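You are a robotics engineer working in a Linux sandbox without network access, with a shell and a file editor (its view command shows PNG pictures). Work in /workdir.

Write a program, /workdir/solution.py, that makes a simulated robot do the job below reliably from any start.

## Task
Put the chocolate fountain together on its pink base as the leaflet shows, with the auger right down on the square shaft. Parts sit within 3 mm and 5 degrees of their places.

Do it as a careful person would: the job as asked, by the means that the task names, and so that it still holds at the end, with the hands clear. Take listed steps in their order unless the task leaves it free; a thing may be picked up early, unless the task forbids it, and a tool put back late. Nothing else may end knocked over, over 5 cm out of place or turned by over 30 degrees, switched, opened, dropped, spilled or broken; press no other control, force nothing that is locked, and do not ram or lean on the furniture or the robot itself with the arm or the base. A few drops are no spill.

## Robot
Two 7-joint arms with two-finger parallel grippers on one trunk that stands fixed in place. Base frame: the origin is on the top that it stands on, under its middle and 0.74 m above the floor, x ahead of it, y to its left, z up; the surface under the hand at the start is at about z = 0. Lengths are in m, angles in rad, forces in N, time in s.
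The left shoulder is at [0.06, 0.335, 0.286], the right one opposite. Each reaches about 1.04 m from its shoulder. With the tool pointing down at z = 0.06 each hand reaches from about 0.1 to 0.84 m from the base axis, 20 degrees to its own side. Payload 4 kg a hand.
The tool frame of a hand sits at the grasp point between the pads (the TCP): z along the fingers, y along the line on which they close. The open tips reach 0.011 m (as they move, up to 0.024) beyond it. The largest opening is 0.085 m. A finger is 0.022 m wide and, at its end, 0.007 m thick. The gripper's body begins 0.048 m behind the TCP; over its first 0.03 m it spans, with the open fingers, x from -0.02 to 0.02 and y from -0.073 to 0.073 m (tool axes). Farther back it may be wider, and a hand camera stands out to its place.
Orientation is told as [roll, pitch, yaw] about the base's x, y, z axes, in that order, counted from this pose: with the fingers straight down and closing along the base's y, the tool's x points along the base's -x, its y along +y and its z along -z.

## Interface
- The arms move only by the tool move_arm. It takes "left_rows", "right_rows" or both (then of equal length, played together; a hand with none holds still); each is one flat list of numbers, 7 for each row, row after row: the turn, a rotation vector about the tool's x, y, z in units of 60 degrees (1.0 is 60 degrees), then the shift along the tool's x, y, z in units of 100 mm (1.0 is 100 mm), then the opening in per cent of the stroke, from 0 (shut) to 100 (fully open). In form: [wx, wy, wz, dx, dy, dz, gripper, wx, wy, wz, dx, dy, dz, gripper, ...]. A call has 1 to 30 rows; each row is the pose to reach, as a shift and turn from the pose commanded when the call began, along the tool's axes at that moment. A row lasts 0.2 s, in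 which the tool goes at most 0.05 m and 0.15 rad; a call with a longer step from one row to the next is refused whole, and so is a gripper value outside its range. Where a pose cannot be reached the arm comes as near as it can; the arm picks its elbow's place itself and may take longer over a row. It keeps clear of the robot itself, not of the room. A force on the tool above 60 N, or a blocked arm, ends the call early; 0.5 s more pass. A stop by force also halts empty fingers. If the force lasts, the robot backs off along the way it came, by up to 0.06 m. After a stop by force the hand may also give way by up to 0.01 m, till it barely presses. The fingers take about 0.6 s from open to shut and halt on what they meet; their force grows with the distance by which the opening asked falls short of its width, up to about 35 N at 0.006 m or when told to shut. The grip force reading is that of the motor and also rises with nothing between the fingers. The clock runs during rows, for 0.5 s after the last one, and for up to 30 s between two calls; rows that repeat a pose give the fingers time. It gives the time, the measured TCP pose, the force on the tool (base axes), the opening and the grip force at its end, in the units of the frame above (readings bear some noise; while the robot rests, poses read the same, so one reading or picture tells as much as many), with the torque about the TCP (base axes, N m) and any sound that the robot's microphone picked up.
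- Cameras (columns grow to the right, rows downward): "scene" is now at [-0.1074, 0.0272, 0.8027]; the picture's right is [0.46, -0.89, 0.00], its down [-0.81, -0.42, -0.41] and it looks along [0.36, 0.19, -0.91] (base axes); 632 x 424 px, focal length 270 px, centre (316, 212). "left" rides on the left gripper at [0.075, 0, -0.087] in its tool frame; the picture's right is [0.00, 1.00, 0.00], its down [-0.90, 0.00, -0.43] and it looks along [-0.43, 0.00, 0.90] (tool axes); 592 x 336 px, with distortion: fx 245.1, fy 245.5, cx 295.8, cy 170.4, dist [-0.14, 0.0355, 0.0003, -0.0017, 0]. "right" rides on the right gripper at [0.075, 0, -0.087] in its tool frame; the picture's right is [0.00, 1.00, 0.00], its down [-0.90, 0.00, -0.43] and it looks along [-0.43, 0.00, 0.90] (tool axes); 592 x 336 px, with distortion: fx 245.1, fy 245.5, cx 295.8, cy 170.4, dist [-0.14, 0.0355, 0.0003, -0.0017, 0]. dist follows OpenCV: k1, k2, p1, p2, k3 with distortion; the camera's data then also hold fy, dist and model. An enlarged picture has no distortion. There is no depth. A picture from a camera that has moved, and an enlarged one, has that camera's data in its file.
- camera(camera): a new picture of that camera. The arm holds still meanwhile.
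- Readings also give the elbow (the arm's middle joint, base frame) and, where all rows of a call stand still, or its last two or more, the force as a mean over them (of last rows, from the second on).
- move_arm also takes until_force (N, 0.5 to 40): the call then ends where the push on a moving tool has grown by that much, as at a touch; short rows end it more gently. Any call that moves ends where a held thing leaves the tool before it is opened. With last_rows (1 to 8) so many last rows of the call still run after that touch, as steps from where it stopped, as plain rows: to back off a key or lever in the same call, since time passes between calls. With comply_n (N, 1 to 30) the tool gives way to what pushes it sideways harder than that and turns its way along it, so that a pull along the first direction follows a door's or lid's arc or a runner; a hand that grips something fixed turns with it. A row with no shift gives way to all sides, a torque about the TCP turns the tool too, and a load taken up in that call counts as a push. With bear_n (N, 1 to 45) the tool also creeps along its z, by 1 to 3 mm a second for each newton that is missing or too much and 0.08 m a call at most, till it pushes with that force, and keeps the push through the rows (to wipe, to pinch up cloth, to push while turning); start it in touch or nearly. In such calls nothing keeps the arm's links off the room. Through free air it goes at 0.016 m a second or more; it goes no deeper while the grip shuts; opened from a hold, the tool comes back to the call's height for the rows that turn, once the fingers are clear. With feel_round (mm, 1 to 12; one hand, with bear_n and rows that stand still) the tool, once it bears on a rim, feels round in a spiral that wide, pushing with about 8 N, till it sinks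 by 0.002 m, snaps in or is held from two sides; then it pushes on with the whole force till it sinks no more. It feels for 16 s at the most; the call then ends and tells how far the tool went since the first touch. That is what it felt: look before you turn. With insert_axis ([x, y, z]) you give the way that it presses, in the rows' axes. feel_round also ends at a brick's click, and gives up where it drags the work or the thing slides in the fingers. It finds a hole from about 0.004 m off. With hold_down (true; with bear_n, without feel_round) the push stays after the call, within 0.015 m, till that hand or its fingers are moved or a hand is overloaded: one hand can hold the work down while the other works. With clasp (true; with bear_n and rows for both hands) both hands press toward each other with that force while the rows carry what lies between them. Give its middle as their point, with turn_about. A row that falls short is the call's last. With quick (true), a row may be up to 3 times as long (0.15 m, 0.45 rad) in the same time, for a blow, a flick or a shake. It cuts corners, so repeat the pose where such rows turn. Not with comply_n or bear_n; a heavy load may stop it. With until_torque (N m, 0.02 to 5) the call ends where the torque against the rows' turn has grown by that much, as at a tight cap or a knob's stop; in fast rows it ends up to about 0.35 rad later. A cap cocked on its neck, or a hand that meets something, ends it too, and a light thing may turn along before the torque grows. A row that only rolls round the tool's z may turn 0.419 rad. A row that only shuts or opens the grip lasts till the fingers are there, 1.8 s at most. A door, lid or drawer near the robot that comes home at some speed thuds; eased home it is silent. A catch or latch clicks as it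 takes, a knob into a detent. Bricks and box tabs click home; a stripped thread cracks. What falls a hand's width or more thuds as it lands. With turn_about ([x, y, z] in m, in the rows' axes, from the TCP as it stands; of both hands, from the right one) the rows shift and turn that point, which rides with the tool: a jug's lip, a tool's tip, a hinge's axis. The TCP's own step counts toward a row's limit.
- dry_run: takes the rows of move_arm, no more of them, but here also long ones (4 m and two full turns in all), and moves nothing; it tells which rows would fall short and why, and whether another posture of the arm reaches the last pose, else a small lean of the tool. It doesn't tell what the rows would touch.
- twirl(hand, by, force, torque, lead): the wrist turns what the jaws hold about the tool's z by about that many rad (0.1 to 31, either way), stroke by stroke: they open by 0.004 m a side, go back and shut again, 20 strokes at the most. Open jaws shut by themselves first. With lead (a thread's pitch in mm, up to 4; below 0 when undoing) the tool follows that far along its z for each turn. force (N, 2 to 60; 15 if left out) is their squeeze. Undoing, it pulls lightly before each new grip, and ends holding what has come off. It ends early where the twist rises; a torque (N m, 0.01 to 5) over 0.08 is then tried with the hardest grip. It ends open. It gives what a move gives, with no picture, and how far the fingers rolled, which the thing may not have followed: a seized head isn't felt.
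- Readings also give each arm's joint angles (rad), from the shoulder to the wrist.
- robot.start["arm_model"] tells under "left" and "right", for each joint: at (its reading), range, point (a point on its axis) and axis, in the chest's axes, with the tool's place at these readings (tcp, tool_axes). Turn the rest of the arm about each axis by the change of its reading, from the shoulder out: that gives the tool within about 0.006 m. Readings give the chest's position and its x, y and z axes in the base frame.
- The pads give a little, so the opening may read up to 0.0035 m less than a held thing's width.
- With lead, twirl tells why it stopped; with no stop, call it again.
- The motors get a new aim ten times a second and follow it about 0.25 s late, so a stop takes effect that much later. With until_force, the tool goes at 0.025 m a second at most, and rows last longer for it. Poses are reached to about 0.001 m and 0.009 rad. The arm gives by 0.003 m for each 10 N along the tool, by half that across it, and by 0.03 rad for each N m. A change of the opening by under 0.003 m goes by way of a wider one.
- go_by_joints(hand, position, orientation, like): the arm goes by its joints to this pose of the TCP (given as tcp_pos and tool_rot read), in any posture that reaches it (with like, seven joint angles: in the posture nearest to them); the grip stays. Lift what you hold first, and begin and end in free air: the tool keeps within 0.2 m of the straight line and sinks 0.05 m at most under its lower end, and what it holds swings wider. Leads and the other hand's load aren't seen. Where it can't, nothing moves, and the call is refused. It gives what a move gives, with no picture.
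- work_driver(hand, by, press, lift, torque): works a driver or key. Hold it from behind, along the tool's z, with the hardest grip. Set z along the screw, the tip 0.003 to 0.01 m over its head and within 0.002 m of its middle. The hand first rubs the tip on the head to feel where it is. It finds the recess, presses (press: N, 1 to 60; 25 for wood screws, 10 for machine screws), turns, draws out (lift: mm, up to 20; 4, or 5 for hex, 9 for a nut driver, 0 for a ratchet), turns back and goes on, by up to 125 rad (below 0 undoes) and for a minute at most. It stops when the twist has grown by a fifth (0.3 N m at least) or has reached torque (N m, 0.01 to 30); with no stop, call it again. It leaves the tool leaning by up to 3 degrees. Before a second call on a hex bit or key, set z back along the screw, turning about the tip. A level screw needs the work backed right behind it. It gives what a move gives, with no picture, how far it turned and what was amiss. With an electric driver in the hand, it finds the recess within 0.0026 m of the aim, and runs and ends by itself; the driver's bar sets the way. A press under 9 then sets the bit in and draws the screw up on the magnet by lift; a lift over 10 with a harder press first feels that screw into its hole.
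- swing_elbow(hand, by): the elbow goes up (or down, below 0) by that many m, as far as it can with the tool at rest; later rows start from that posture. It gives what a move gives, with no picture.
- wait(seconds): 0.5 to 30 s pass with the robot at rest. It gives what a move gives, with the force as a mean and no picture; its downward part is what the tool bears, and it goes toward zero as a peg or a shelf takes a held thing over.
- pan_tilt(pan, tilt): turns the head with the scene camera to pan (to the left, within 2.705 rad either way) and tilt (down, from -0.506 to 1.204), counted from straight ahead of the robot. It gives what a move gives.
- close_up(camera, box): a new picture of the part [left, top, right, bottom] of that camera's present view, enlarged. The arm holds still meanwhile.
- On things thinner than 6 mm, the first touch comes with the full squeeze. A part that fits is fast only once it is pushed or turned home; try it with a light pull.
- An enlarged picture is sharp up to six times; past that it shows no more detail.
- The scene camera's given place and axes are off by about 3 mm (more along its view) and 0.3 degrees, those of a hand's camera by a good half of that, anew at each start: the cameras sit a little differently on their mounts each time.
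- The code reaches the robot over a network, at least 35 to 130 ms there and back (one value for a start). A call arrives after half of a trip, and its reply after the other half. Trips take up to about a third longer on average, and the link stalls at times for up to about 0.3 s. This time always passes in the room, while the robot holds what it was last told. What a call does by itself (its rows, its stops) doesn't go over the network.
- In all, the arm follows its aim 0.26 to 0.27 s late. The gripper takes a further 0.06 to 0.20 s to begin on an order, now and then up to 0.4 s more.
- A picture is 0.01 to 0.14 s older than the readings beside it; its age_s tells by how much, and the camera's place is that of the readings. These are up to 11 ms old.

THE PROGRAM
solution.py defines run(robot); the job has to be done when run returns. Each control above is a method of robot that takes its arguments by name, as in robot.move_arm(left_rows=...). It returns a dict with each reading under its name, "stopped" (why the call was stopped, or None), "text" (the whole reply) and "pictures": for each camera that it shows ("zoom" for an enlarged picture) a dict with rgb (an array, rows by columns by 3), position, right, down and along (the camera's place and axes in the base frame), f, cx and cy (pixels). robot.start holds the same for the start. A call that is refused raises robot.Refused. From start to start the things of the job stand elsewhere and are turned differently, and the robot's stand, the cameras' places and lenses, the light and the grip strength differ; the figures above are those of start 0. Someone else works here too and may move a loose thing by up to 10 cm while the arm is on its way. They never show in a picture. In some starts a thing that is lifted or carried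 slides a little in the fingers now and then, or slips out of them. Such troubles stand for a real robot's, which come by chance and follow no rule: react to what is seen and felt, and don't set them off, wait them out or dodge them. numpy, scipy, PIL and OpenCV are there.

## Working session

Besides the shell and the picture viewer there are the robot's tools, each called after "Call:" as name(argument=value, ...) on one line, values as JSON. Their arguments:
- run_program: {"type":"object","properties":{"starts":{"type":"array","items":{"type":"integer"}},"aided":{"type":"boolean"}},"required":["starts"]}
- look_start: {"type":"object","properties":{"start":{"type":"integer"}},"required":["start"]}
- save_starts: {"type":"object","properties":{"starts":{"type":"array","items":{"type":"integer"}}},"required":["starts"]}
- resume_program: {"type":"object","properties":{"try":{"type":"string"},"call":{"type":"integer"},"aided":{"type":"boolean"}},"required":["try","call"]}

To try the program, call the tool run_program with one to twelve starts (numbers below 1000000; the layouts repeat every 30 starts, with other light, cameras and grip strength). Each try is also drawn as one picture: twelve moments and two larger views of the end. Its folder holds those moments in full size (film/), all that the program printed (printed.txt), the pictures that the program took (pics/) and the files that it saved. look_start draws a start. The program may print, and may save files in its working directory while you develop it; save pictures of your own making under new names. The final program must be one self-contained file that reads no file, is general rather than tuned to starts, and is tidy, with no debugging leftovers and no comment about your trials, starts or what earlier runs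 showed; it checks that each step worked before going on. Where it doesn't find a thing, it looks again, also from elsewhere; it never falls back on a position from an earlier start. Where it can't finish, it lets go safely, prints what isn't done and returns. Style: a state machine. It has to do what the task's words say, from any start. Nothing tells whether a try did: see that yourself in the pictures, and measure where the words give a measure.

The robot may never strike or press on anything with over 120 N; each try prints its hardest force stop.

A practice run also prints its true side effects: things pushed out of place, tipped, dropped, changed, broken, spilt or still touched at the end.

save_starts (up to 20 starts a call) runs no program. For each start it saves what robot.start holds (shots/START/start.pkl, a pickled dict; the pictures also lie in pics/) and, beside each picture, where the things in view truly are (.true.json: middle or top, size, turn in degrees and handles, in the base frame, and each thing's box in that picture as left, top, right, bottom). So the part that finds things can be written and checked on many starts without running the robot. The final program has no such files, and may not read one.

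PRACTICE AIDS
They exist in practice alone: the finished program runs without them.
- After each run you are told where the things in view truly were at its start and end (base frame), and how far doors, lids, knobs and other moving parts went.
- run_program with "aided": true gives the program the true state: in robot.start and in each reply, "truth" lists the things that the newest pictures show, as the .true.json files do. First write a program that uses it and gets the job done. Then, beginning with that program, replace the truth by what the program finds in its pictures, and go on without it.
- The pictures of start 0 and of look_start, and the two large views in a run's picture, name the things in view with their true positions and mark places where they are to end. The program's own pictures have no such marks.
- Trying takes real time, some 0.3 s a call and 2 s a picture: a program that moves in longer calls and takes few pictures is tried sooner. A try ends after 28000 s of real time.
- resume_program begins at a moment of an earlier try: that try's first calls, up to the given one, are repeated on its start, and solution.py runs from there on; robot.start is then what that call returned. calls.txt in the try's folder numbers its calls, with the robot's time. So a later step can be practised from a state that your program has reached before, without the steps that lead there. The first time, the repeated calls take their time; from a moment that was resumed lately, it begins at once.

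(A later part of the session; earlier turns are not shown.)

```bash
cd /workdir; ls; ls dev src; wc -l src/*.py
```

```text
__pycache__
dev
pics
runs
shots
solution.py
src
start0
dev:
__pycache__
build.sh
cal.pkl
d1.py
d2.py
d3.py
d4.py
d5.py
data.py
e1.py
e2.py
e3.py
e4.py
e5.py
e6.py
e7.py
e8.py
ed.py
full.py
inj.py
ins.py
k1.py
k2.py
k3.py
m1.py
m2.py
m3.py
m4.py
meas.py
mk.sh
mki.sh
o0.txt
o1.txt
p1.py
p2.py
p3.py
p4.py
p5.py
p6.py
q1.py
q2.py
sheet.py
show.py
snap.py
src_v1
src_v2
src_v3
src_v4
st1.py
st2.py
t1.py
t10.py
t11.py
t12.py
t13.py
t14.py
t15.py
t16.py
t17.py
t2.py
t20.py
t21.py
t22.py
t23.py
t24.py
t25.py
t3.py
t4.py
t5.py
t6.py
t7.py
t8.py
t9.py
v1.py
vlib.py
wrap.py
xlib.py

src:
a_base.py
b_parts.py
c_vision.py
d_arm.py
e_rig.py
f_plan.py
g_find.py
h_eyes.py
i_job.py
   112 src/a_base.py
   247 src/b_parts.py
   238 src/c_vision.py
   186 src/d_arm.py
   109 src/e_rig.py
   294 src/f_plan.py
   164 src/g_find.py
   202 src/h_eyes.py
   486 src/i_job.py
  2038 total
```

```bash
cd /workdir; cat src/f_plan.py
```

```text
# ---------------------------------------------------------------- planning

HOVER = 0.09
OVER = 0.014
LANDING = 0.05
TWIST = 100 * DEG
REST = np.array([0, -0.3, 0, 0.85, 0, 0.95, 0])
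LIFTS = (0.035, 0.06, 0.1, 0.15, 0.2, 0.3)
RISE = (0, 0.1, 0.3, 0.6)
WAY = 23


def righting(pose):
    return unit(np.cross(pose[:3, 2], UP)) * lean_of(pose)


def stood_up(pose):
    return frame(pose[:3, 3], turn(righting(pose)) @ pose[:3, :3])


@dataclass
class Errand:
    """A part is to go from its start to its seat on the stack, or else aside, to stand on the table."""
    step: Step
    start: np.ndarray
    seat: np.ndarray
    stack: tuple
    aside: bool


@dataclass
class Plan:
    """Which hand runs an errand, how it grasps the part, and its posture where it hovers before that."""
    hand: str
    errand: Errand
    cost: float = np.inf
    grasp: np.ndarray = None
    joints: np.ndarray = None
    lift: np.ndarray = None


class Planner:
    """Chooses postures and paths by trying many at random."""

    def __init__(self, rig, room):
        self.rig, self.room = rig, room
        self.random = np.random.default_rng(1)

    def postures(self, hand, tools):
        """A posture for each tool pose, from a random start, and whether it reaches the pose with room to spare."""
        arm = self.rig.arms[hand]
        seeds = self.random.normal((0, 0.5, 0, 1.6, 0, 0.9, 0), (0.5, 0.3, 0.6, 0.3, 0.9, 0.9, 1.4), (len(tools), 7))
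        way = tools[:, :3, 3] - arm.foot
        seeds[:, 0] += np.arctan2(way[:, 1], way[:, 0]) * arm.axes[0, 2]
        joints, left = arm.solve(np.clip(seeds, arm.low + 0.3, arm.high - 0.3), tools, 22)
        return joints, (left < 0.002) & (arm.freedom(joints) > 0.1)

    def from_robot(self, hand, points, rested):
        """From both arms' columns and from the other arm, as it stands or at rest."""
        tool, joints, _ = self.rig.arms[other(hand)].forward(REST if rested else self.rig.joints(other(hand)))
        corners = [joints[1], joints[3], joints[5], tool[:3, 3]]
        limbs = list(zip(corners, corners[1:], (0.065, 0.065, 0.1)))
        limbs += [(arm.foot, arm.foot + 0.3 * UP, 0.06) for arm in self.rig.arms.values()]
        return np.min([from_line(points, start, end) - radius for start, end, radius in limbs], 0)

    def clearance(self, hand, joints, opening, near=(), gone=(), rested=False):
        """The arm's least gap from room and robot, and that from the table and from the parts it works on."""
        centres, radii = self.rig.arms[hand].balls(joints, opening)
        gaps = self.room.distance(centres, near + gone)
        upper = len(radii) - LINK_BALLS // 2
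        gaps[..., :upper] = np.minimum(gaps[..., :upper], self.from_robot(hand, centres[..., :upper, :], rested))
        palm = slice(PAD_BALLS, -LINK_BALLS - 2)
        folded = np.linalg.norm(centres[..., palm, None, :] - centres[..., None, upper:, :], axis=-1).min(-1)
        gaps[..., palm] = np.minimum(gaps[..., palm], folded - radii[-1])
        close = np.minimum(centres[..., 2] - self.room.floor(), self.room.from_parts(centres, near)) - radii
        return (gaps - radii).min(-1), close[..., PAD_BALLS if near else 0:upper].min(-1)

    def gap(self, hand, joints, load=(), grasp=None):
        """The least gap of the arm, and of the part that it holds by a grasp, from all else."""
        gap = np.minimum(*self.clearance(hand, joints, self.rig.opening(hand), gone=load))
        for part in load:
            skin = carry(self.rig.arms[hand].forward(joints)[0] @ np.linalg.inv(grasp), part.skin)
            gap = np.minimum(gap, np.min([self.room.distance(skin, load), self.from_robot(hand, skin, False), skin[..., 2]], (0, -1)))
        return gap

    def route(self, hand, goal, *load):
        """Postures between which the arm can go straight in its joints, from where it is to the goal."""
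        arm, ends = self.rig.arms[hand], np.array([self.rig.joints(hand), goal])
        raised = [arm.solve(ends, shifted(arm.forward(ends)[0], rise * UP), 8)[0] for rise in (0.06, 0.15, 0.28)]
        weights = self.random.dirichlet((1, 1, 0.7), 40)
        between = weights @ np.vstack([ends, REST]) + self.random.normal(0, 0.25, (40, 7))
        nodes = np.vstack([ends] + raised + [between])
        nodes = nodes[(np.arange(len(nodes)) < 2) | ((arm.freedom(nodes) > 0.05) & (self.gap(hand, nodes, *load) > 0.01))]
        lengths = np.linalg.norm((nodes[:, None] - nodes) * (1, 1, 0.7, 0.8, 0.4, 0.5, 0.2), axis=-1) + 0.1
        start_gap, goal_gap = self.gap(hand, ends, *load) - 0.003

        @lru_cache(None)
        def gaps(one, two):
            share = np.linspace(0, 1, int(lengths[one, two] / 0.03) + 2)[:, None]
            return self.gap(hand, nodes[one] + share * (nodes[two] - nodes[one]), *load)

        def free(one, two, margin):
            gone = np.linspace(0, lengths[one, two], len(gaps(one, two)))
            rise = min(0.1, 4 * margin) * gone
            needed = np.minimum(start_gap + rise if one == 0 else margin, goal_gap + rise[::-1] if two == 1 else margin)
            return (gaps(one, two) >= np.minimum(needed, margin)).all()

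        for margin in (0.045, 0.025, 0.01, 0.004):
            costs = lengths.copy()
            for _ in range(120):
                before = shortest_path(costs, indices=0, return_predecessors=True)[1]
                if before[1] < 0:
                    break
                path = [1]
                while path[0] != 0:
                    path.insert(0, before[path[0]])
                blocked = next((leg for leg in zip(path, path[1:]) if not free(*leg, margin)), None)
                if blocked is None:
                    return nodes[path]
                costs[blocked] = 0
        return None

    def way_out(self, hand, goal):
        """The last pose on the straight way to a goal before the arm would come too close to something."""
        tools = blend(self.rig.tool(hand), goal, np.linspace(0, 1, 10))
        postures = self.rig.arms[hand].track(self.rig.joints(hand)[None], tools[None])[0][0]
        gaps = self.clearance(hand, postures, self.rig.opening(hand), gone=PARTS)[0]
        return tools[np.logical_and.accumulate(gaps >= min(gaps[0], 0.004) - 0.003)][-1]

    def views(self, hand, point, ranges, slants=(0, 40), count=600):
        """Free postures whose camera sees a point from these ranges and slants; their cameras' poses and costs."""
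        draw = self.random.uniform
        tilt = draw(-10, 50, count) * DEG
        axes = about_z(draw(-np.pi, np.pi, count)) @ turn(np.multiply.outer(tilt, (0, 1, 0))) @ FINGERS_DOWN
        sight = unit(np.stack([draw(-0.4, 0.4, count), draw(-0.35, -0.05, count), np.ones(count)], -1))
        eyes = frame(axes=axes) @ self.rig.lenses[hand]
        way = (eyes[:, :3, :3] @ sight[..., None])[..., 0]
        eyes[:, :3, 3] = point - way * draw(*ranges, (count, 1))
        slant = np.arccos(-way[:, 2]) / DEG
        eyes = eyes[(slant > slants[0]) & (slant < slants[1])]
        arm, tools = self.rig.arms[hand], eyes @ np.linalg.inv(self.rig.lenses[hand])
        here = self.rig.joints(hand)
        near, left = arm.solve(np.tile(here, (len(tools), 1)), tools, 22)
        joints, fine = self.postures(hand, tools)
        joints, eyes = np.vstack([near, joints]), np.vstack([eyes, eyes])
        fine = np.append((left < 0.002) & (arm.freedom(near) > 0.1), fine)
        joints, eyes = joints[fine], eyes[fine]
        costs = 3 * dread(self.gap(hand, joints) - 0.015, 0.04) + dread(arm.freedom(joints), 0.4)
        costs += 0.3 * np.linalg.norm((joints - here) * (1, 1, 1, 1, 0.7, 0.7, 0.3), axis=1)
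        fine = np.isfinite(costs)
        return joints[fine], eyes[fine], costs[fine]

    def flights(self, hand, errand, start, count):
        """Random paths of an upright part: lifted, carried in a bow round the shoulder, and raised to above the stack."""
        foot, share, normal = self.rig.arms[hand].foot, np.linspace(0, 1, WAY), self.random.normal
        one, two = (complex(*(pose[:3, 3] - foot)[:2]) for pose in (start, errand.seat))
        turns = (np.angle(two) - np.angle(one)) * share
        bows = normal(0, (0.09, 0.04), (count, 2)) * self.random.choice((0.1, 0.6, 1), (count, 1))
        track = (np.interp(share, (0, 1), (abs(one), abs(two))) * np.exp(1j * (np.angle(one) + turns))
                 + 1j * np.exp(1j * np.angle(two - one)) * (bows @ np.sin(np.outer((1, 2), np.pi * share))))
        near = np.clip(1 - (abs(track - two) - errand.step.part.radius - BASIN.radius - 0.015) / 0.08, 0, 1)
        lifts = self.random.choice(LIFTS, (count, 1), p=(0.35, 0.25, 0.15, 0.1, 0.08, 0.07))
        heights = lifts + np.maximum(errand.step.entry * MM + OVER - lifts, 0) * near
        sweeps = turns * self.random.random((count, 1)) + normal(0, 0.9, (count, 1)) * share
        way = frame(foot + polar(abs(track), np.angle(track), heights), about_z(sweeps) @ start[:3, :3])
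        return np.concatenate([shifted(start, (heights[:, :1] * RISE)[..., None] * UP), way], 1)

    def exposure(self, part, flights):
        """The cost of carrying a part high, far, or over other things."""
        places = flights[:, -WAY:, :3, 3]
        gaps = self.room.distance(places * (1, 1, 0) + 0.02 * UP, (part,)) - part.radius
        lengths = np.linalg.norm(np.diff(places[..., :2], axis=1), axis=-1)
        return (lengths * (1 + 8 * np.clip(1 - gaps[:, 1:] / 0.03, 0, 1))).sum(1) + 5 * places[..., 2].mean(1)

    def deliveries(self, hand, errand, joints, grasp, start):
        """Draws a flight for each posture and grasp, and tells what each costs up to the hand's retreat."""
        arm, step, part = self.rig.arms[hand], errand.step, errand.step.part
        flights = self.flights(hand, errand, start, len(joints))
        down = shifted(flights[:, -1:], np.outer(step.seat * MM - flights[:, -1, 2, 3], np.linspace(0.2, 1, 5))[..., None] * UP)
        twists = upright(0, 0, 0, TWIST * np.sin(np.linspace(0, np.pi, 17 * (part is AUGER))))
        tools = np.concatenate([flights, down, down[:, -1:] @ twists], 1) @ grasp[:, None]
        postures, fine = arm.track(joints, np.concatenate([tools, backed(tools[:, -1:], np.array([0.5, 1]) * HOVER)], 1))
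        strides = np.diff(postures, axis=1) * (1, 1, 1, 1, 1, 1, 0.4)
        rough = (arm.strain(postures) + 0.12 * np.linalg.norm(strides, axis=-1).sum(1)
                 + 3 * np.maximum(abs(strides).max((1, 2)) - 0.3, 0) + self.exposure(part, flights))
        costs = np.full(len(joints), np.inf)
        best = np.array([index for index in np.argsort(rough) if fine[index] and np.isfinite(rough[index])])
        for batch in (best[first:first + 40] for first in range(0, len(best), 40)):
            if costs.min() < rough[batch[0]] + 0.3:
                break
            far, close = self.clearance(hand, postures[batch], step.width * MM + 0.008, errand.stack, (part,), True)
            skin = carry(flights[batch, -WAY:], part.skin)
            load = np.minimum(self.room.distance(skin, errand.stack + (part,)), self.from_robot(hand, skin, True))
            costs[batch] = (rough[batch] + 4 * dread(far.min(1) - 0.003, 0.03) + dread(close.min(1), 0.008)
                            + 4 * dread(load.min((1, 2)) - 0.008, 0.03)
                            + dread(self.room.from_parts(skin, errand.stack).min((1, 2)) - 0.006, 0.006))
        return flights, costs

    def landings(self, hand, errand, grasp):
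        """Draws a way of standing the part on the table for each grasp. Gives the postures above that, and the costs."""
        arm, step, part, count = self.rig.arms[hand], errand.step, errand.step.part, len(grasp)
        places = grid((0.15, self.room.ends[0] + 0.15), (0.55, self.room.ends[1] - 0.15), 0.02)
        reach = np.min([np.linalg.norm(places - arm.foot, axis=1) for arm in self.rig.arms.values()], 0)
        costs = (4 * dread(self.room.distance(places + 0.02 * UP, (part,)) - part.radius - 0.02, 0.1)
                 + 4 * dread(reach - 0.2, 0.15) + 3 * abs(np.linalg.norm(places[:, :2] - errand.seat[:2, 3], axis=1) - 0.27))
        odds = np.exp(-2 * costs)
        drawn = self.random.choice(len(places), count, p=odds / odds.sum())
        most = 95 if lean_of(errand.start) > 140 * DEG else step.steady
        leans = self.random.uniform(-0.2, 1, count).clip(0) * most
        axes = about_z(self.random.uniform(-np.pi, np.pi, count)) @ turn(unit(np.cross(UP, grasp[:, :3, 2])) * leans[:, None] * DEG)
        tools = frame(places[drawn] - UP * (axes[:, 2] @ part.skin.T).min(1)[:, None], axes) @ grasp
        joints, fine = self.postures(hand, shifted(tools, LANDING * UP))
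        postures, tracked = arm.track(joints, backed(tools[:, None], np.linspace(0, HOVER, 3)))
        far, close = self.clearance(hand, np.concatenate([joints[:, None], postures], 1), step.spread, (), (part,), True)
        return joints, np.where(fine & tracked, costs[drawn] + leans / 40 + 3 * (leans > step.steady) + arm.strain(postures)
                                + 4 * dread(far.min(1) - 0.005, 0.03) + dread(close.min(1) + 0.002, 0.012), np.inf)

    def lifts(self, hand, errand, joints, grasp):
        """Draws a way of lifting the part out from where it lies for each posture and grasp, and tells what each costs."""
        arm, step, part, start = self.rig.arms[hand], errand.step, errand.step.part, errand.start
        skin = carry(start, part.skin)
        threaded = np.linalg.norm(part.middle(start)[:2] - errand.seat[:2, 3]) < 0.02
        lifts = self.random.normal(0, 0.06, (len(joints), 3)) * self.random.choice((0, not threaded), (len(joints), 1))
        lifts[:, 2] = max(0.1, threaded * (step.entry * MM + 0.03 - skin[:, 2].min()))
        ways = lifts[:, None] * np.array([0.05, 0.12, 0.25, 0.4, 0.6, 0.8, 1])[:, None]
        postures, fine = arm.track(joints, shifted((start @ grasp)[:, None], ways))
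        far, close = self.clearance(hand, postures, step.width * MM, errand.stack, (part,), True)
        load = self.room.distance(skin + ways[:, :, None], (part,)).min(-1)
        return lifts, np.where(fine, dread(np.minimum(far, close).min(1), 0.01) + arm.strain(postures)
                               + np.clip(1 - load / 0.004, 0, 1).sum(1) + 3 * np.hypot(*lifts.T[:2]), np.inf)

    def holds(self, errand, count):
        """Random grasps of the part where the hand has room, and what speaks against each."""
        step, part, draw = errand.step, errand.step.part, self.random.uniform
        least, best, most = np.array(step.tilts) * DEG
        tilts = np.where(draw(size=count) < 0.3, best, draw(least, most, count))
        yaws = draw(-np.pi, np.pi, count)
        grasp, costs = grasps(step, yaws - wrap(yaws, part.period) if part is BASIN else yaws, tilts), 1.2 * abs(tilts - best)
        if lean_of(errand.start) > 40 * DEG:
            up, count = errand.start[2, :3], 5 * count
            yaws = np.arctan2(up[1], up[0]) + self.random.normal(0, 0.25 / max(np.hypot(*up[:2]), 0.1), count)
            tilts, bites, flips = lean_of(errand.start) + draw(-1.3, 1.3, count), draw(0.003, 0.014, count), draw(size=count) < 0.5
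            grasp = pinches(step, yaws, tilts, bites) @ upright(0, 0, 0, np.pi * flips)
            flush = part.distance(carry(grasp, hand_balls(step.width * MM)[:PAD_BALLS, :3])).min(1) > 2.5 * MM
            grasp, costs = grasp[flush], 1.4 - 100 * bites[flush]
        balls = np.vstack([hand_balls(step.spread), hand_balls(step.width * MM)[:PAD_BALLS]])
        for back in (0, 0.012, 0.024, 0.04):
            centres = carry(backed(errand.start @ grasp, back), balls[:, :3])
            things, table = ((gaps - balls[:, 3]).min(1) for gaps in (self.room.distance(centres, (part,)), centres[..., 2]))
            costs = costs + dread(things - MM, 0.01) + dread(table, 0.005)
            free = np.flatnonzero(np.isfinite(costs))[:700]
            grasp, costs = grasp[free], costs[free]
        return grasp, costs

    def fetch(self, hand, errand, count):
        """The best way that this hand has of grasping the part such that it can also deliver it."""
        arm, step, plan = self.rig.arms[hand], errand.step, Plan(hand, errand)
        grasp, costs = self.holds(errand, count)
        joints, fine = self.postures(hand, errand.start @ grasp)
        if not fine.any():
            return plan
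        grasp, costs = grasp[fine], costs[fine]
        postures, fine = arm.track(joints[fine], backed((errand.start @ grasp)[:, None], np.linspace(0, HOVER, 4)))
        far, close = self.clearance(hand, postures, step.spread, (step.part,) + errand.stack * errand.aside, (), True)
        costs += np.where(fine, 4 * dread(far.min(1) - 0.002, 0.03) + dread(close.min(1), 0.008) + arm.strain(postures), np.inf)
        if not np.isfinite(costs).any():
            return plan
        odds = np.exp(costs.min() - costs)
        drawn = self.random.choice(len(costs), count, p=odds / odds.sum())
        grasp, postures, costs, lifts = grasp[drawn], postures[drawn], costs[drawn], np.zeros((count, 3))
        if errand.aside:
            lifts, effort = self.lifts(hand, errand, postures[:, 0], grasp)
            costs += effort + self.landings(hand, errand, np.repeat(grasp, 4, 0))[1].reshape(-1, 4).min(1)
        else:
            costs += self.deliveries(hand, errand, postures[:, 0], grasp, errand.start)[1]
        best = costs.argmin()
        return Plan(hand, errand, costs[best], grasp[best], postures[best, -1], lifts[best])

    def delivery(self, hand, errand, grasp):
        """The best flight for the part that the hand has just taken, or None."""
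        for count in (500, 1500):
            flights, costs = self.deliveries(hand, errand, np.tile(self.rig.joints(hand), (count, 1)), np.tile(grasp, (count, 1, 1)),
                                             self.rig.tool(hand) @ np.linalg.inv(grasp))
            if np.isfinite(costs.min()):
                return flights[costs.argmin()]
        return None

    def landing(self, hand, errand, grasp):
        """The best postures from which to set down the part that the hand holds."""
        joints, costs = self.landings(hand, errand, np.tile(grasp, (2500, 1, 1)))
        costs += 0.15 * np.linalg.norm(joints - self.rig.joints(hand), axis=1)
        return joints[np.argsort(costs)[:min(4, np.isfinite(costs).sum())]]
```

```bash
cd /workdir; cat src/i_job.py
```

```text
# ---------------------------------------------------------------- the job

PATIENCE = 12
GIVE = 0.0045
ASIDES = np.vstack([np.zeros((2, 3))] + [polar(radius, np.arange(count) * 2 * np.pi / count, 0)
                                         for radius, count in ((0.0015, 6), (0.003, 10))])


class Job:
    """The state machine. A state is a method that does its share of the work and returns the next state."""

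    def __init__(self, robot):
        self.rig, self.room = Rig(robot), Room()
        self.planner, self.eyes = Planner(self.rig, self.room), Eyes(self.rig, self.room)
        self.done = self.searches = 0
        self.upset = self.holding = False
        self.calibrations = dict.fromkeys(HANDS, 3)
        self.hand = self.grasp = self.plan = self.gauged_by = None

    @property
    def step(self):
        return self.plan.errand.step

    @property
    def part(self):
        return self.step.part

    @property
    def stack(self):
        return PARTS[:self.done + 1]

    @property
    def anchor(self):
        """The part of the stack on which the next one is centred."""
        return {BASE: BASE, BASIN: BASIN, AUGER: BASIN, CROWN: CROWN}.get(self.stack[-1], TOWER)

    def target(self, part):
        return upright(*self.room.poses[self.anchor][:2, 3], SEATS[part] * MM)

    def sits(self, part, pose):
        seat = self.target(part)
        return apart(seat, pose) < 0.005 and -0.012 < pose[2, 3] - seat[2, 3] < 0.005 and lean_of(pose) < 5 * DEG

    def load(self):
        """The pose of the part in the hand."""
        return self.rig.tool(self.hand) @ np.linalg.inv(self.grasp)

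    # ------------------------------------------------------------ moving and looking

    def go(self, hand, joints, *load):
        self.gauged_by = None
        for _ in range(2):
            route = self.planner.route(hand, joints, *load)
            if route is not None and all(self.rig.swing(hand, posture) for posture in route[1:]):
                return True
        return False

    def withdraw(self, hand, goal, pace, **guard):
        """Moves an empty hand straight toward a pose, as far as the arm has room."""
        self.rig.follow(hand, [self.planner.way_out(hand, goal)], pace, **guard)

    def park(self, *hands):
        for hand in hands:
            if abs(self.rig.joints(hand) - REST).max() > 0.1 and not self.go(hand, REST):
                self.withdraw(hand, shifted(self.rig.tool(hand), 0.1 * UP), 0.005, until_force=5)
                if not self.go(hand, REST):
                    raise GiveUp(f"the {hand} arm finds no way to its rest")

    def look_at(self, hand, part, ranges, earlier=()):
        """Brings a hand's camera to where it sees a part, turned well away from earlier views."""
        self.park(other(hand))
        pose = self.room.poses[part]
        joints, eyes, costs = self.planner.views(hand, carry(pose, UP * part.height * 0.7)[0], ranges)
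        if earlier:
            costs -= 3 * np.min([abs(wrap(np.arctan2(*eyes[:, 1::-1, 0].T) - np.arctan2(*eye[1::-1, 0]))) for eye in earlier], 0)
        others = [thing for thing in self.room.poses if apart(self.room.poses[thing], pose) < 0.02]
        best = [index for index in np.argsort(costs)[:40]
                if self.room.hides(carry(pose, part.skin), eyes[index, :3, 3], others).mean() < 0.15]
        return any(self.go(hand, joints[index]) for index in best[:3])

    def look_over(self, centre, nearest, places, earlier=()):
        """Brings a camera to where it sees most of some places round a centre, away from earlier eyes. Gives its hand."""
        for hand in HANDS if centre[1] > 0 else HANDS[::-1]:
            self.park(other(hand))
            joints, eyes, costs = self.planner.views(hand, centre, (nearest, nearest + 0.2), (0, 50))
            sights = eyes[:, :3, 3] - centre
            costs += 10 * np.linalg.norm(sights, axis=1)
            if earlier:
                costs -= 4 * np.arccos(np.clip(unit(sights) @ unit(earlier - centre).T, 0.5, 1).max(1))
            best = np.argsort(costs)[:40]
            costs[best] -= [6 * np.mean(~self.room.hides(places, centre + sights[index])) for index in best]
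            if any(self.go(hand, joints[index]) for index in np.argsort(costs)[:3]):
                return hand
        return None

    def pursue(self, leads):
        """Follows the best leads with the hands' cameras, and enters the parts that it finds."""
        for lead in sorted(leads, key=lambda lead: -lead.score)[:4 * len(self.room.lost)]:
            if lead.part in self.room.lost and lead.pose is None:
                self.examine(lead)
            elif lead.part in self.room.lost and not self.room.clashes(lead.part, lead.pose):
                self.confirm(lead.part, lead.pose)

    def examine(self, lead):
        """Looks from three sides for a part that may lie anyhow."""
        part, views, eyes, fits = lead.part, [], [], []
        ring = lead.centre + polar(lead.reach + 0.6 * part.size, np.arange(12) * np.pi / 6, np.resize((-0.6, 0.6), 12) * part.size)
        while len(views) < 3 and (hand := self.look_over(lead.centre, 0.16 + lead.reach, ring, eyes)):
            views.append((self.eyes.explain(self.rig.zoom(hand, ring), self.stack), self.eyes.blocker()))
            eyes.append(views[-1][0].eye)
        while len(views) > 1 and len(fits) < 3 and not any(fit.worth() > 0.47 for fit in fits):
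            fits.append(self.eyes.rummage(lead, views))
        best = max(fits, key=Fit.worth, default=None)
        if best and best.worth() > 0.47:
            self.room.enter(part, settled(part, best.pose))
        elif best and best.worth() > 0.25:
            self.confirm(part, settled(part, best.pose), eyes)

    def confirm(self, part, pose, earlier=()):
        """Enters a part where it seems to be, if it is seen there from yet another side."""
        hand = self.look_over(part.middle(pose), 0.2, carry(pose, part.skin), earlier)
        fit = hand and self.eyes.refit(hand, part, pose, 0.025)
        if fit and fit.worth() > 0.38:
            self.room.enter(part, settled(part, fit.pose))

    def lose(self, *parts):
        self.room.lost.update(parts)
        self.searches = 0
        return self.find

    def follow_stack(self):
        """Enters how far the head camera has seen the stack go since it last looked."""
        part, seen = self.stack[:2][-1], self.eyes.stack(self.stack)
        if seen is not None and apart(self.room.poses[part], seen) > 0.004:
            self.eyes.move(self.stack, self.room.poses[part], seen)

    def centre(self, aside):
        """Moves the part level to the stack's axis, or a little aside of it."""
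        for _ in range(3):
            way = (self.target(self.part)[:3, 3] + aside - self.load()[:3, 3]) * (1, 1, 0)
            if abs(way).max() < 0.6 * MM or not self.rig.shift(self.hand, way, 0.004, until_force=4):
                break

    def lower(self, height, aside, force=4):
        """Brings the part's foot straight down to a height, and tells whether it touched something before that."""
        drop = self.load()[2, 3] - height
        stages = int(np.ceil(drop / 0.034))
        for _ in range(stages):
            self.centre(aside)
            if not self.rig.shift(self.hand, -UP * drop / stages, 0.0012, until_force=force):
                return True
        return False

    def twist(self, angle):
        """Turns the auger under a light push, and tells whether its socket has dropped on the shaft or caught it."""
        start = self.load()
        for _ in range(2):
            poses = self.load() @ upright(0, 0, 0, np.linspace(0, angle / 2, 26)[1:]) @ self.grasp
            down = self.rig.tool(self.hand)[2, :3] * -1
            if not self.rig.play(self.hand, poses, bear_n=7, insert_axis=down.tolist(), until_torque=0.12):
                self.rig.follow(self.hand, [self.load() @ upright(0, 0, 0, -np.sign(angle) * 7 * DEG) @ self.grasp])
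                return True
            if self.load()[2, 3] < start[2, 3] - 0.006:
                return True
        return False

    def check_hold(self):
        if self.rig.opening(self.hand) < self.step.width * MM - GIVE:
            raise Dropped

    def measure_hold(self, right):
        """Measures how the part sits in the fingers and, if asked, sets it upright."""
        self.check_hold()
        self.room.poses[self.part] = self.load()
        fit = self.eyes.held(self.hand, self.part, self.grasp)
        if fit.sound():
            self.grasp = np.linalg.inv(fit.pose) @ self.rig.tool(self.hand)
        if right and lean_of(self.load()) > 0.8 * DEG:
            self.rig.follow(self.hand, [stood_up(self.load()) @ self.grasp], 0.01)

    def touch_down(self):
        """Lowers the part till it bears on something."""
        height = carry(self.load(), self.part.skin)[:, 2].min()
        if self.rig.shift(self.hand, -UP * max(height - 0.015, 0), 0.005, until_force=4):
            self.rig.shift(self.hand, -UP * (min(height, 0.015) + 0.01), 0.0012, until_force=2.5)

    def let_go(self, opening):
        self.rig.grip(self.hand, opening)
        self.holding = False
        self.withdraw(self.hand, backed(self.rig.tool(self.hand), HOVER), 0.012)

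    # ------------------------------------------------------------ states: finding

    def survey(self):
        """Parks the arms out of the head camera's way, and finds the table and the leaflet."""
        self.room.ends, self.room.far = (-0.4, 0.4), 0.7
        for hand in HANDS:
            tool = self.rig.tool(hand)
            self.rig.follow(hand, [shifted(tool, UP * max(0.36 - tool[2, 3], 0))], 0.04)
            span = self.rig.arms[hand].balls(self.rig.joints(hand), STROKE)[0][:, 1]
            self.room.ends = min(self.room.ends[0], span.min() - 0.06), max(self.room.ends[1], span.max() + 0.06)
        self.park(*HANDS)
        for pan, tilt in ((0, 1.1), (0.3, 1.0), (-0.3, 1.0), (0, 0.9)):
            picture = self.rig.turn_head(pan, tilt)
            table = find_table(picture)
            if table:
                self.room.ends, self.room.far = table
                self.room.leaflet = find_leaflet(picture, self.room)
            if self.room.leaflet is not None:
                return self.find
        raise GiveUp("the table and the leaflet were not found")

    def find(self):
        """Looks for the missing parts with the head camera."""
        self.park(*HANDS)
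        self.searches += 1
        if self.searches > 3:
            raise GiveUp("not found: " + ", ".join(part.name for part in self.room.missing()))
        for part in self.room.lost:
            self.room.poses.pop(part, None)
        leads = self.eyes.scan("scene", self.eyes.tiles(), self.upset)
        if self.upset and BASE in self.room.poses:
            heights = (SEATS[BASIN] * MM, 0.22 if TOWER in self.stack else 0.1)
            centre = self.room.poses[BASE][:3, 3] + UP * np.mean(heights)
            leads += [Lead(0.39, part, centre, 0.1, heights) for part in self.room.missing()]
        self.pursue(leads)
        return self.search if self.room.lost else self.prepare

    def search(self):
        """Looks for the missing parts with the hands' cameras, where the head camera does not see."""
        self.park(*HANDS)
        places = self.eyes.free_places((-1, -1), (1, 1), 0.02)
        unseen = places[~self.eyes.sees(self.rig.view("scene"), places)] if self.searches < 3 else places
        for _ in range(14):
            if not self.room.lost or len(unseen) < 3:
                break
            centre = unseen[(np.linalg.norm(unseen[:, None] - unseen, axis=-1) < 0.12).sum(1).argmax()]
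            near = np.linalg.norm(unseen - centre, axis=1) < 0.2
            if hand := self.look_over(centre, 0.36, unseen[near]):
                near &= self.eyes.sees(self.rig.view(hand), unseen)
                leads = self.eyes.scan(hand, [self.eyes.free_places(centre[:2] - 0.2, centre[:2] + 0.2, 0.003)], self.upset)
                self.pursue([lead for lead in leads if lead.score > 0.42])
            unseen = unseen[~near & (np.linalg.norm(unseen - centre, axis=1) > 0.03)]
        self.upset |= bool(self.room.lost)
        return self.find if self.room.lost else self.prepare

    def calibrate(self):
        """Looks at the base from all round, to learn how a hand's camera sits."""
        hand, fits = max(HANDS, key=self.calibrations.get), []
        self.calibrations[hand] -= 1
        for ranges in ((0.22, 0.28), (0.14, 0.18)) * 2:
            if self.look_at(hand, BASE, ranges, [fit.picture.pose for fit in fits]):
                fits.append(self.eyes.standing(hand, BASE, self.room.poses[BASE], 0.012))
                if not fits[-1]:
                    return self.lose(BASE)
        if len(fits) > 2:
            pose, misfit = self.eyes.calibrate(hand, fits)
            if misfit < 0.5 * MM:
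                if not self.rig.mounts["scene"].any():
                    self.eyes.shift_scene((pose - self.room.poses[BASE])[:3, 3])
                self.room.poses[BASE] = pose
                self.calibrations[hand], self.gauged_by = 0, hand
        return self.prepare

    # ------------------------------------------------------------ states: fetching

    def errands(self):
        """What may be done next, in order of choice. What lies on the stack or has fallen over is first stood on the table."""
        poses = self.room.poses
        strays = [step for step in STEPS[self.done:] if step.part.middle(poses[step.part])[2] > 0.05 + step.part.stature(poses[step.part][:3, :3])]
        step = max(strays, key=lambda stray: stray.part.middle(poses[stray.part])[2], default=STEPS[self.done])
        errand = Errand(step, poses[step.part], self.target(step.part), self.stack, False)
        if lean_of(errand.start) > 40 * DEG:
            ways = [replace(step, fingertip=height, width=width) for height, width in step.waists]
        else:
            ways = [replace(step, tilts=(0, 0, step.tilts[2]))]
        asides = [[replace(errand, aside=True, step=replace(way, slack=slack)) for way in ways] for slack in (24, 9)]
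        return asides if strays or lean_of(errand.start) > 5 * DEG else [[errand]] + asides

    def prepare(self):
        """Chooses errand, hand and grasp."""
        if any(self.calibrations.values()):
            return self.calibrate
        poses = self.room.poses
        for part in PARTS[self.done + 1:]:
            if not self.sits(part, poses[part]):
                break
            poses[part] = upright(*poses[part][:2, 3], SEATS[part] * MM, yaw_of(poses[part]))
            self.done += 1
        else:
            return self.finish
        gone = self.eyes.gone([part for part in PARTS[self.done + bool(self.done):] if lean_of(poses[part]) < DEG])
        if gone:
            return self.lose(*gone)
        for errands in self.errands():
            plans = []
            for count in (600, 2000):
                if all(plan.cost > 5 for plan in plans):
                    plans += [self.planner.fetch(hand, errand, count) for hand in HANDS for errand in errands]
            plan = min(plans, key=lambda plan: plan.cost + 0.5 * (plan.hand != self.gauged_by))
            if np.isfinite(plan.cost):
                self.plan, self.hand = plan, plan.hand
                return self.approach if plan.errand.aside else self.gauge
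        self.upset = True
        return self.lose(*(part for part in PARTS[self.done + 1:] if apart(poses[part], errands[0].start) < 0.12))

    def gauge(self):
        """Measures the stack with the hand that is to put the next part on."""
        if self.gauged_by != self.hand:
            self.look_at(self.hand, self.anchor, (0.14, 0.22))
        fit = self.eyes.standing(self.hand, self.anchor, self.room.poses[self.anchor], 0.005)
        if not fit:
            self.park(self.hand)
            self.follow_stack()
            return self.prepare
        self.room.poses[self.anchor] = fit.pose
        return self.approach

    def approach(self):
        """Brings the open fingers round the part, looking at it on the way."""
        part, hand, self.grasp = self.part, self.hand, self.plan.grasp
        self.park(other(hand))
        self.rig.grip(hand, self.step.spread)
        if not self.go(hand, self.plan.joints):
            return self.prepare
        for distance in (0.035, 0.0):
            before = self.room.poses[part]
            fit = self.eyes.refit(hand, part, before, 0.012 if distance else 0.003)
            if not fit:
                self.rig.follow(hand, [backed(before @ self.grasp, HOVER)])
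                return self.lose(part)
            spin = yaw_of(np.linalg.inv(fit.pose) @ before)
            self.grasp = upright(0, 0, 0, spin - wrap(spin, part.period) if part is BASIN else spin) @ self.grasp
            self.room.poses[part] = fit.pose
            tool = fit.pose @ self.grasp
            if distance:
                self.rig.follow(hand, [backed(tool, HOVER - 0.01)])
            self.rig.follow(hand, [backed(tool, distance)], 0.005, until_force=4)
            if offset(self.rig.tool(hand), backed(tool, distance))[0] > 0.004:
                self.rig.follow(hand, [backed(tool, HOVER)])
                return self.prepare
        return self.take

    def take(self):
        """Shuts the fingers, and checks by their opening that they hold the part."""
        seen = np.linalg.inv(self.rig.tool(self.hand)) @ self.room.poses[self.part]
        self.grasp = np.linalg.inv(shifted(seen, (0, -carry(seen, UP * self.step.fingertip * MM)[0, 1], 0)))
        if not self.plan.errand.aside:
            self.follow_stack()
        self.rig.grip(self.hand, 0)
        if abs(self.rig.opening(self.hand) - self.step.width * MM) > GIVE:
            self.let_go(self.step.spread)
            return self.lose(self.part)
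        self.holding = True
        return self.remove if self.plan.errand.aside else self.bring

    # ------------------------------------------------------------ states: putting on

    def bring(self):
        """Carries the part to above the stack."""
        self.plan.errand.seat = self.target(self.part)
        flight = self.planner.delivery(self.hand, self.plan.errand, self.grasp)
        if flight is None or not self.rig.follow(self.hand, flight @ self.grasp, 0.02):
            self.plan.lift = 0.05 * UP
            return self.remove
        return self.align

    def align(self):
        """Sets the part upright over the stack, wherever that and the part in the fingers have got to."""
        self.measure_hold(True)
        if self.part is not BASIN:
            self.follow_stack()
        elif self.eyes.stray_pink() > 0.025 ** 2:
            self.plan.lift = 0.06 * UP
            return self.remove
        return self.insert

    def insert(self):
        """Lowers the part by touch. Where it catches, it is lifted a little and tried a little aside."""
        seat, home = self.step.seat * MM, yaw_of(self.load())
        self.lower(self.step.entry * MM + OVER / 2, np.zeros(3))
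        for aside in ASIDES:
            touched, caught = self.lower(seat - 0.008, aside), False
            if self.part is AUGER and self.load()[2, 3] > seat + 0.005:
                caught = self.twist(TWIST if abs(wrap(yaw_of(self.load()) - home)) < TWIST / 2 else -TWIST)
                touched = self.lower(seat - 0.008, aside, 6)
            self.check_hold()
            if not touched:
                break
            if self.load()[2, 3] < seat + (0.018 if caught else 0.005):
                return self.release
            self.rig.shift(self.hand, 0.004 * UP, 0.004)
        self.plan.lift = UP * (self.step.entry * MM + 0.03 - self.load()[2, 3])
        return self.remove

    def release(self):
        self.let_go(self.rig.opening(self.hand) + 0.016)
        return self.verify

    def verify(self):
        """Checks that the part is in its seat, by one clear view or by two doubtful ones from different sides."""
        self.room.poses[self.part] = seat = self.target(self.part) @ upright(0, 0, 0, yaw_of(self.load()))
        self.gauged_by, sureness, earlier = self.hand, 0.0, []
        for _ in range(4):
            if earlier:
                self.look_at(self.hand, self.part, (0.16, 0.24), earlier)
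            earlier.append(self.rig.view(self.hand).pose)
            fit = self.eyes.standing(self.hand, self.part, seat, 0.003)
            sureness += fit.match if fit and self.sits(self.part, fit.pose) and abs(fit.rise) < 0.006 else 0
            if sureness > 0.5:
                self.room.poses[self.part] = fit.pose
                return self.prepare
        return self.review

    # ------------------------------------------------------------ states: putting right

    def remove(self):
        """Lifts the part out and carries it to above a free place on the table."""
        if self.rig.shift(self.hand, self.plan.lift, 0.005, until_force=12):
            self.measure_hold(False)
            errand = replace(self.plan.errand, start=self.load())
            if any(self.go(self.hand, joints, (self.part,), self.grasp) for joints in self.planner.landing(self.hand, errand, self.grasp)):
                return self.set_down
        self.touch_down()
        return self.recover

    def set_down(self):
        """Stands the part on the table, or lets it tip on to its foot or its side."""
        self.measure_hold(lean_of(self.load()) < 5 * DEG or not self.step.steady)
        self.touch_down()
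        self.room.poses[self.part] = pose = self.load()
        self.let_go(self.step.spread)
        fit = lean_of(pose) < 5 * DEG and self.eyes.standing(self.hand, self.part, upright(*pose[:2, 3]), 0.008)
        if not fit:
            return self.review
        self.room.poses[self.part] = fit.pose
        return self.prepare

    def recover(self):
        """The part is out of the fingers. If it was on its way down, it may have dropped into its seat."""
        threaded = apart(self.load(), self.target(self.part)) < 0.005 and not self.plan.errand.aside
        self.let_go(self.step.spread)
        return self.verify if threaded and self.part is not AUGER else self.review

    def review(self):
        """The part has fallen, and may have knocked others: draws back and sees what is still in place."""
        self.upset = True
        self.room.lost.add(self.part)
        self.room.poses.pop(self.part, None)
        tool = self.rig.tool(self.hand)
        self.withdraw(self.hand, shifted(tool, UP * max(0.25 - tool[2, 3], 0)), 0.005, until_force=5)
        self.park(*HANDS)
        self.follow_stack()
        if self.stack[-1] is AUGER and not self.eyes.standing("scene", AUGER, self.room.poses[AUGER], 0.003):
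            self.done -= 1
            self.room.lost.add(AUGER)
        standing = [part for part in PARTS[self.done + 1:] if part not in self.room.lost and lean_of(self.room.poses[part]) < DEG]
        return self.lose(*self.eyes.gone(standing))

    def finish(self):
        self.park(*HANDS)
        print("The fountain is together.")

    def abandon(self, reason):
        """Says what is not done, lets go of what it holds, and draws the arms back."""
        print(f"Stopped: {reason}. Not put on: {', '.join(part.name for part in PARTS[self.done + 1:]) or 'nothing'}.")
        with suppress(GiveUp, Dropped, self.rig.robot.Refused):
            if self.holding:
                self.touch_down()
                self.let_go(self.step.spread)
            self.park(*HANDS)


def run(robot):
    job, visits = Job(robot), Counter()
    state = job.survey
    while state:
        visits[state, job.done] += 1
        try:
            if visits[state, job.done] > PATIENCE:
                raise GiveUp(f"no progress at '{state.__name__}'")
            state = state()
        except Dropped:
            state = job.recover
        except (GiveUp, robot.Refused) as reason:
            state = job.abandon(reason)
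```

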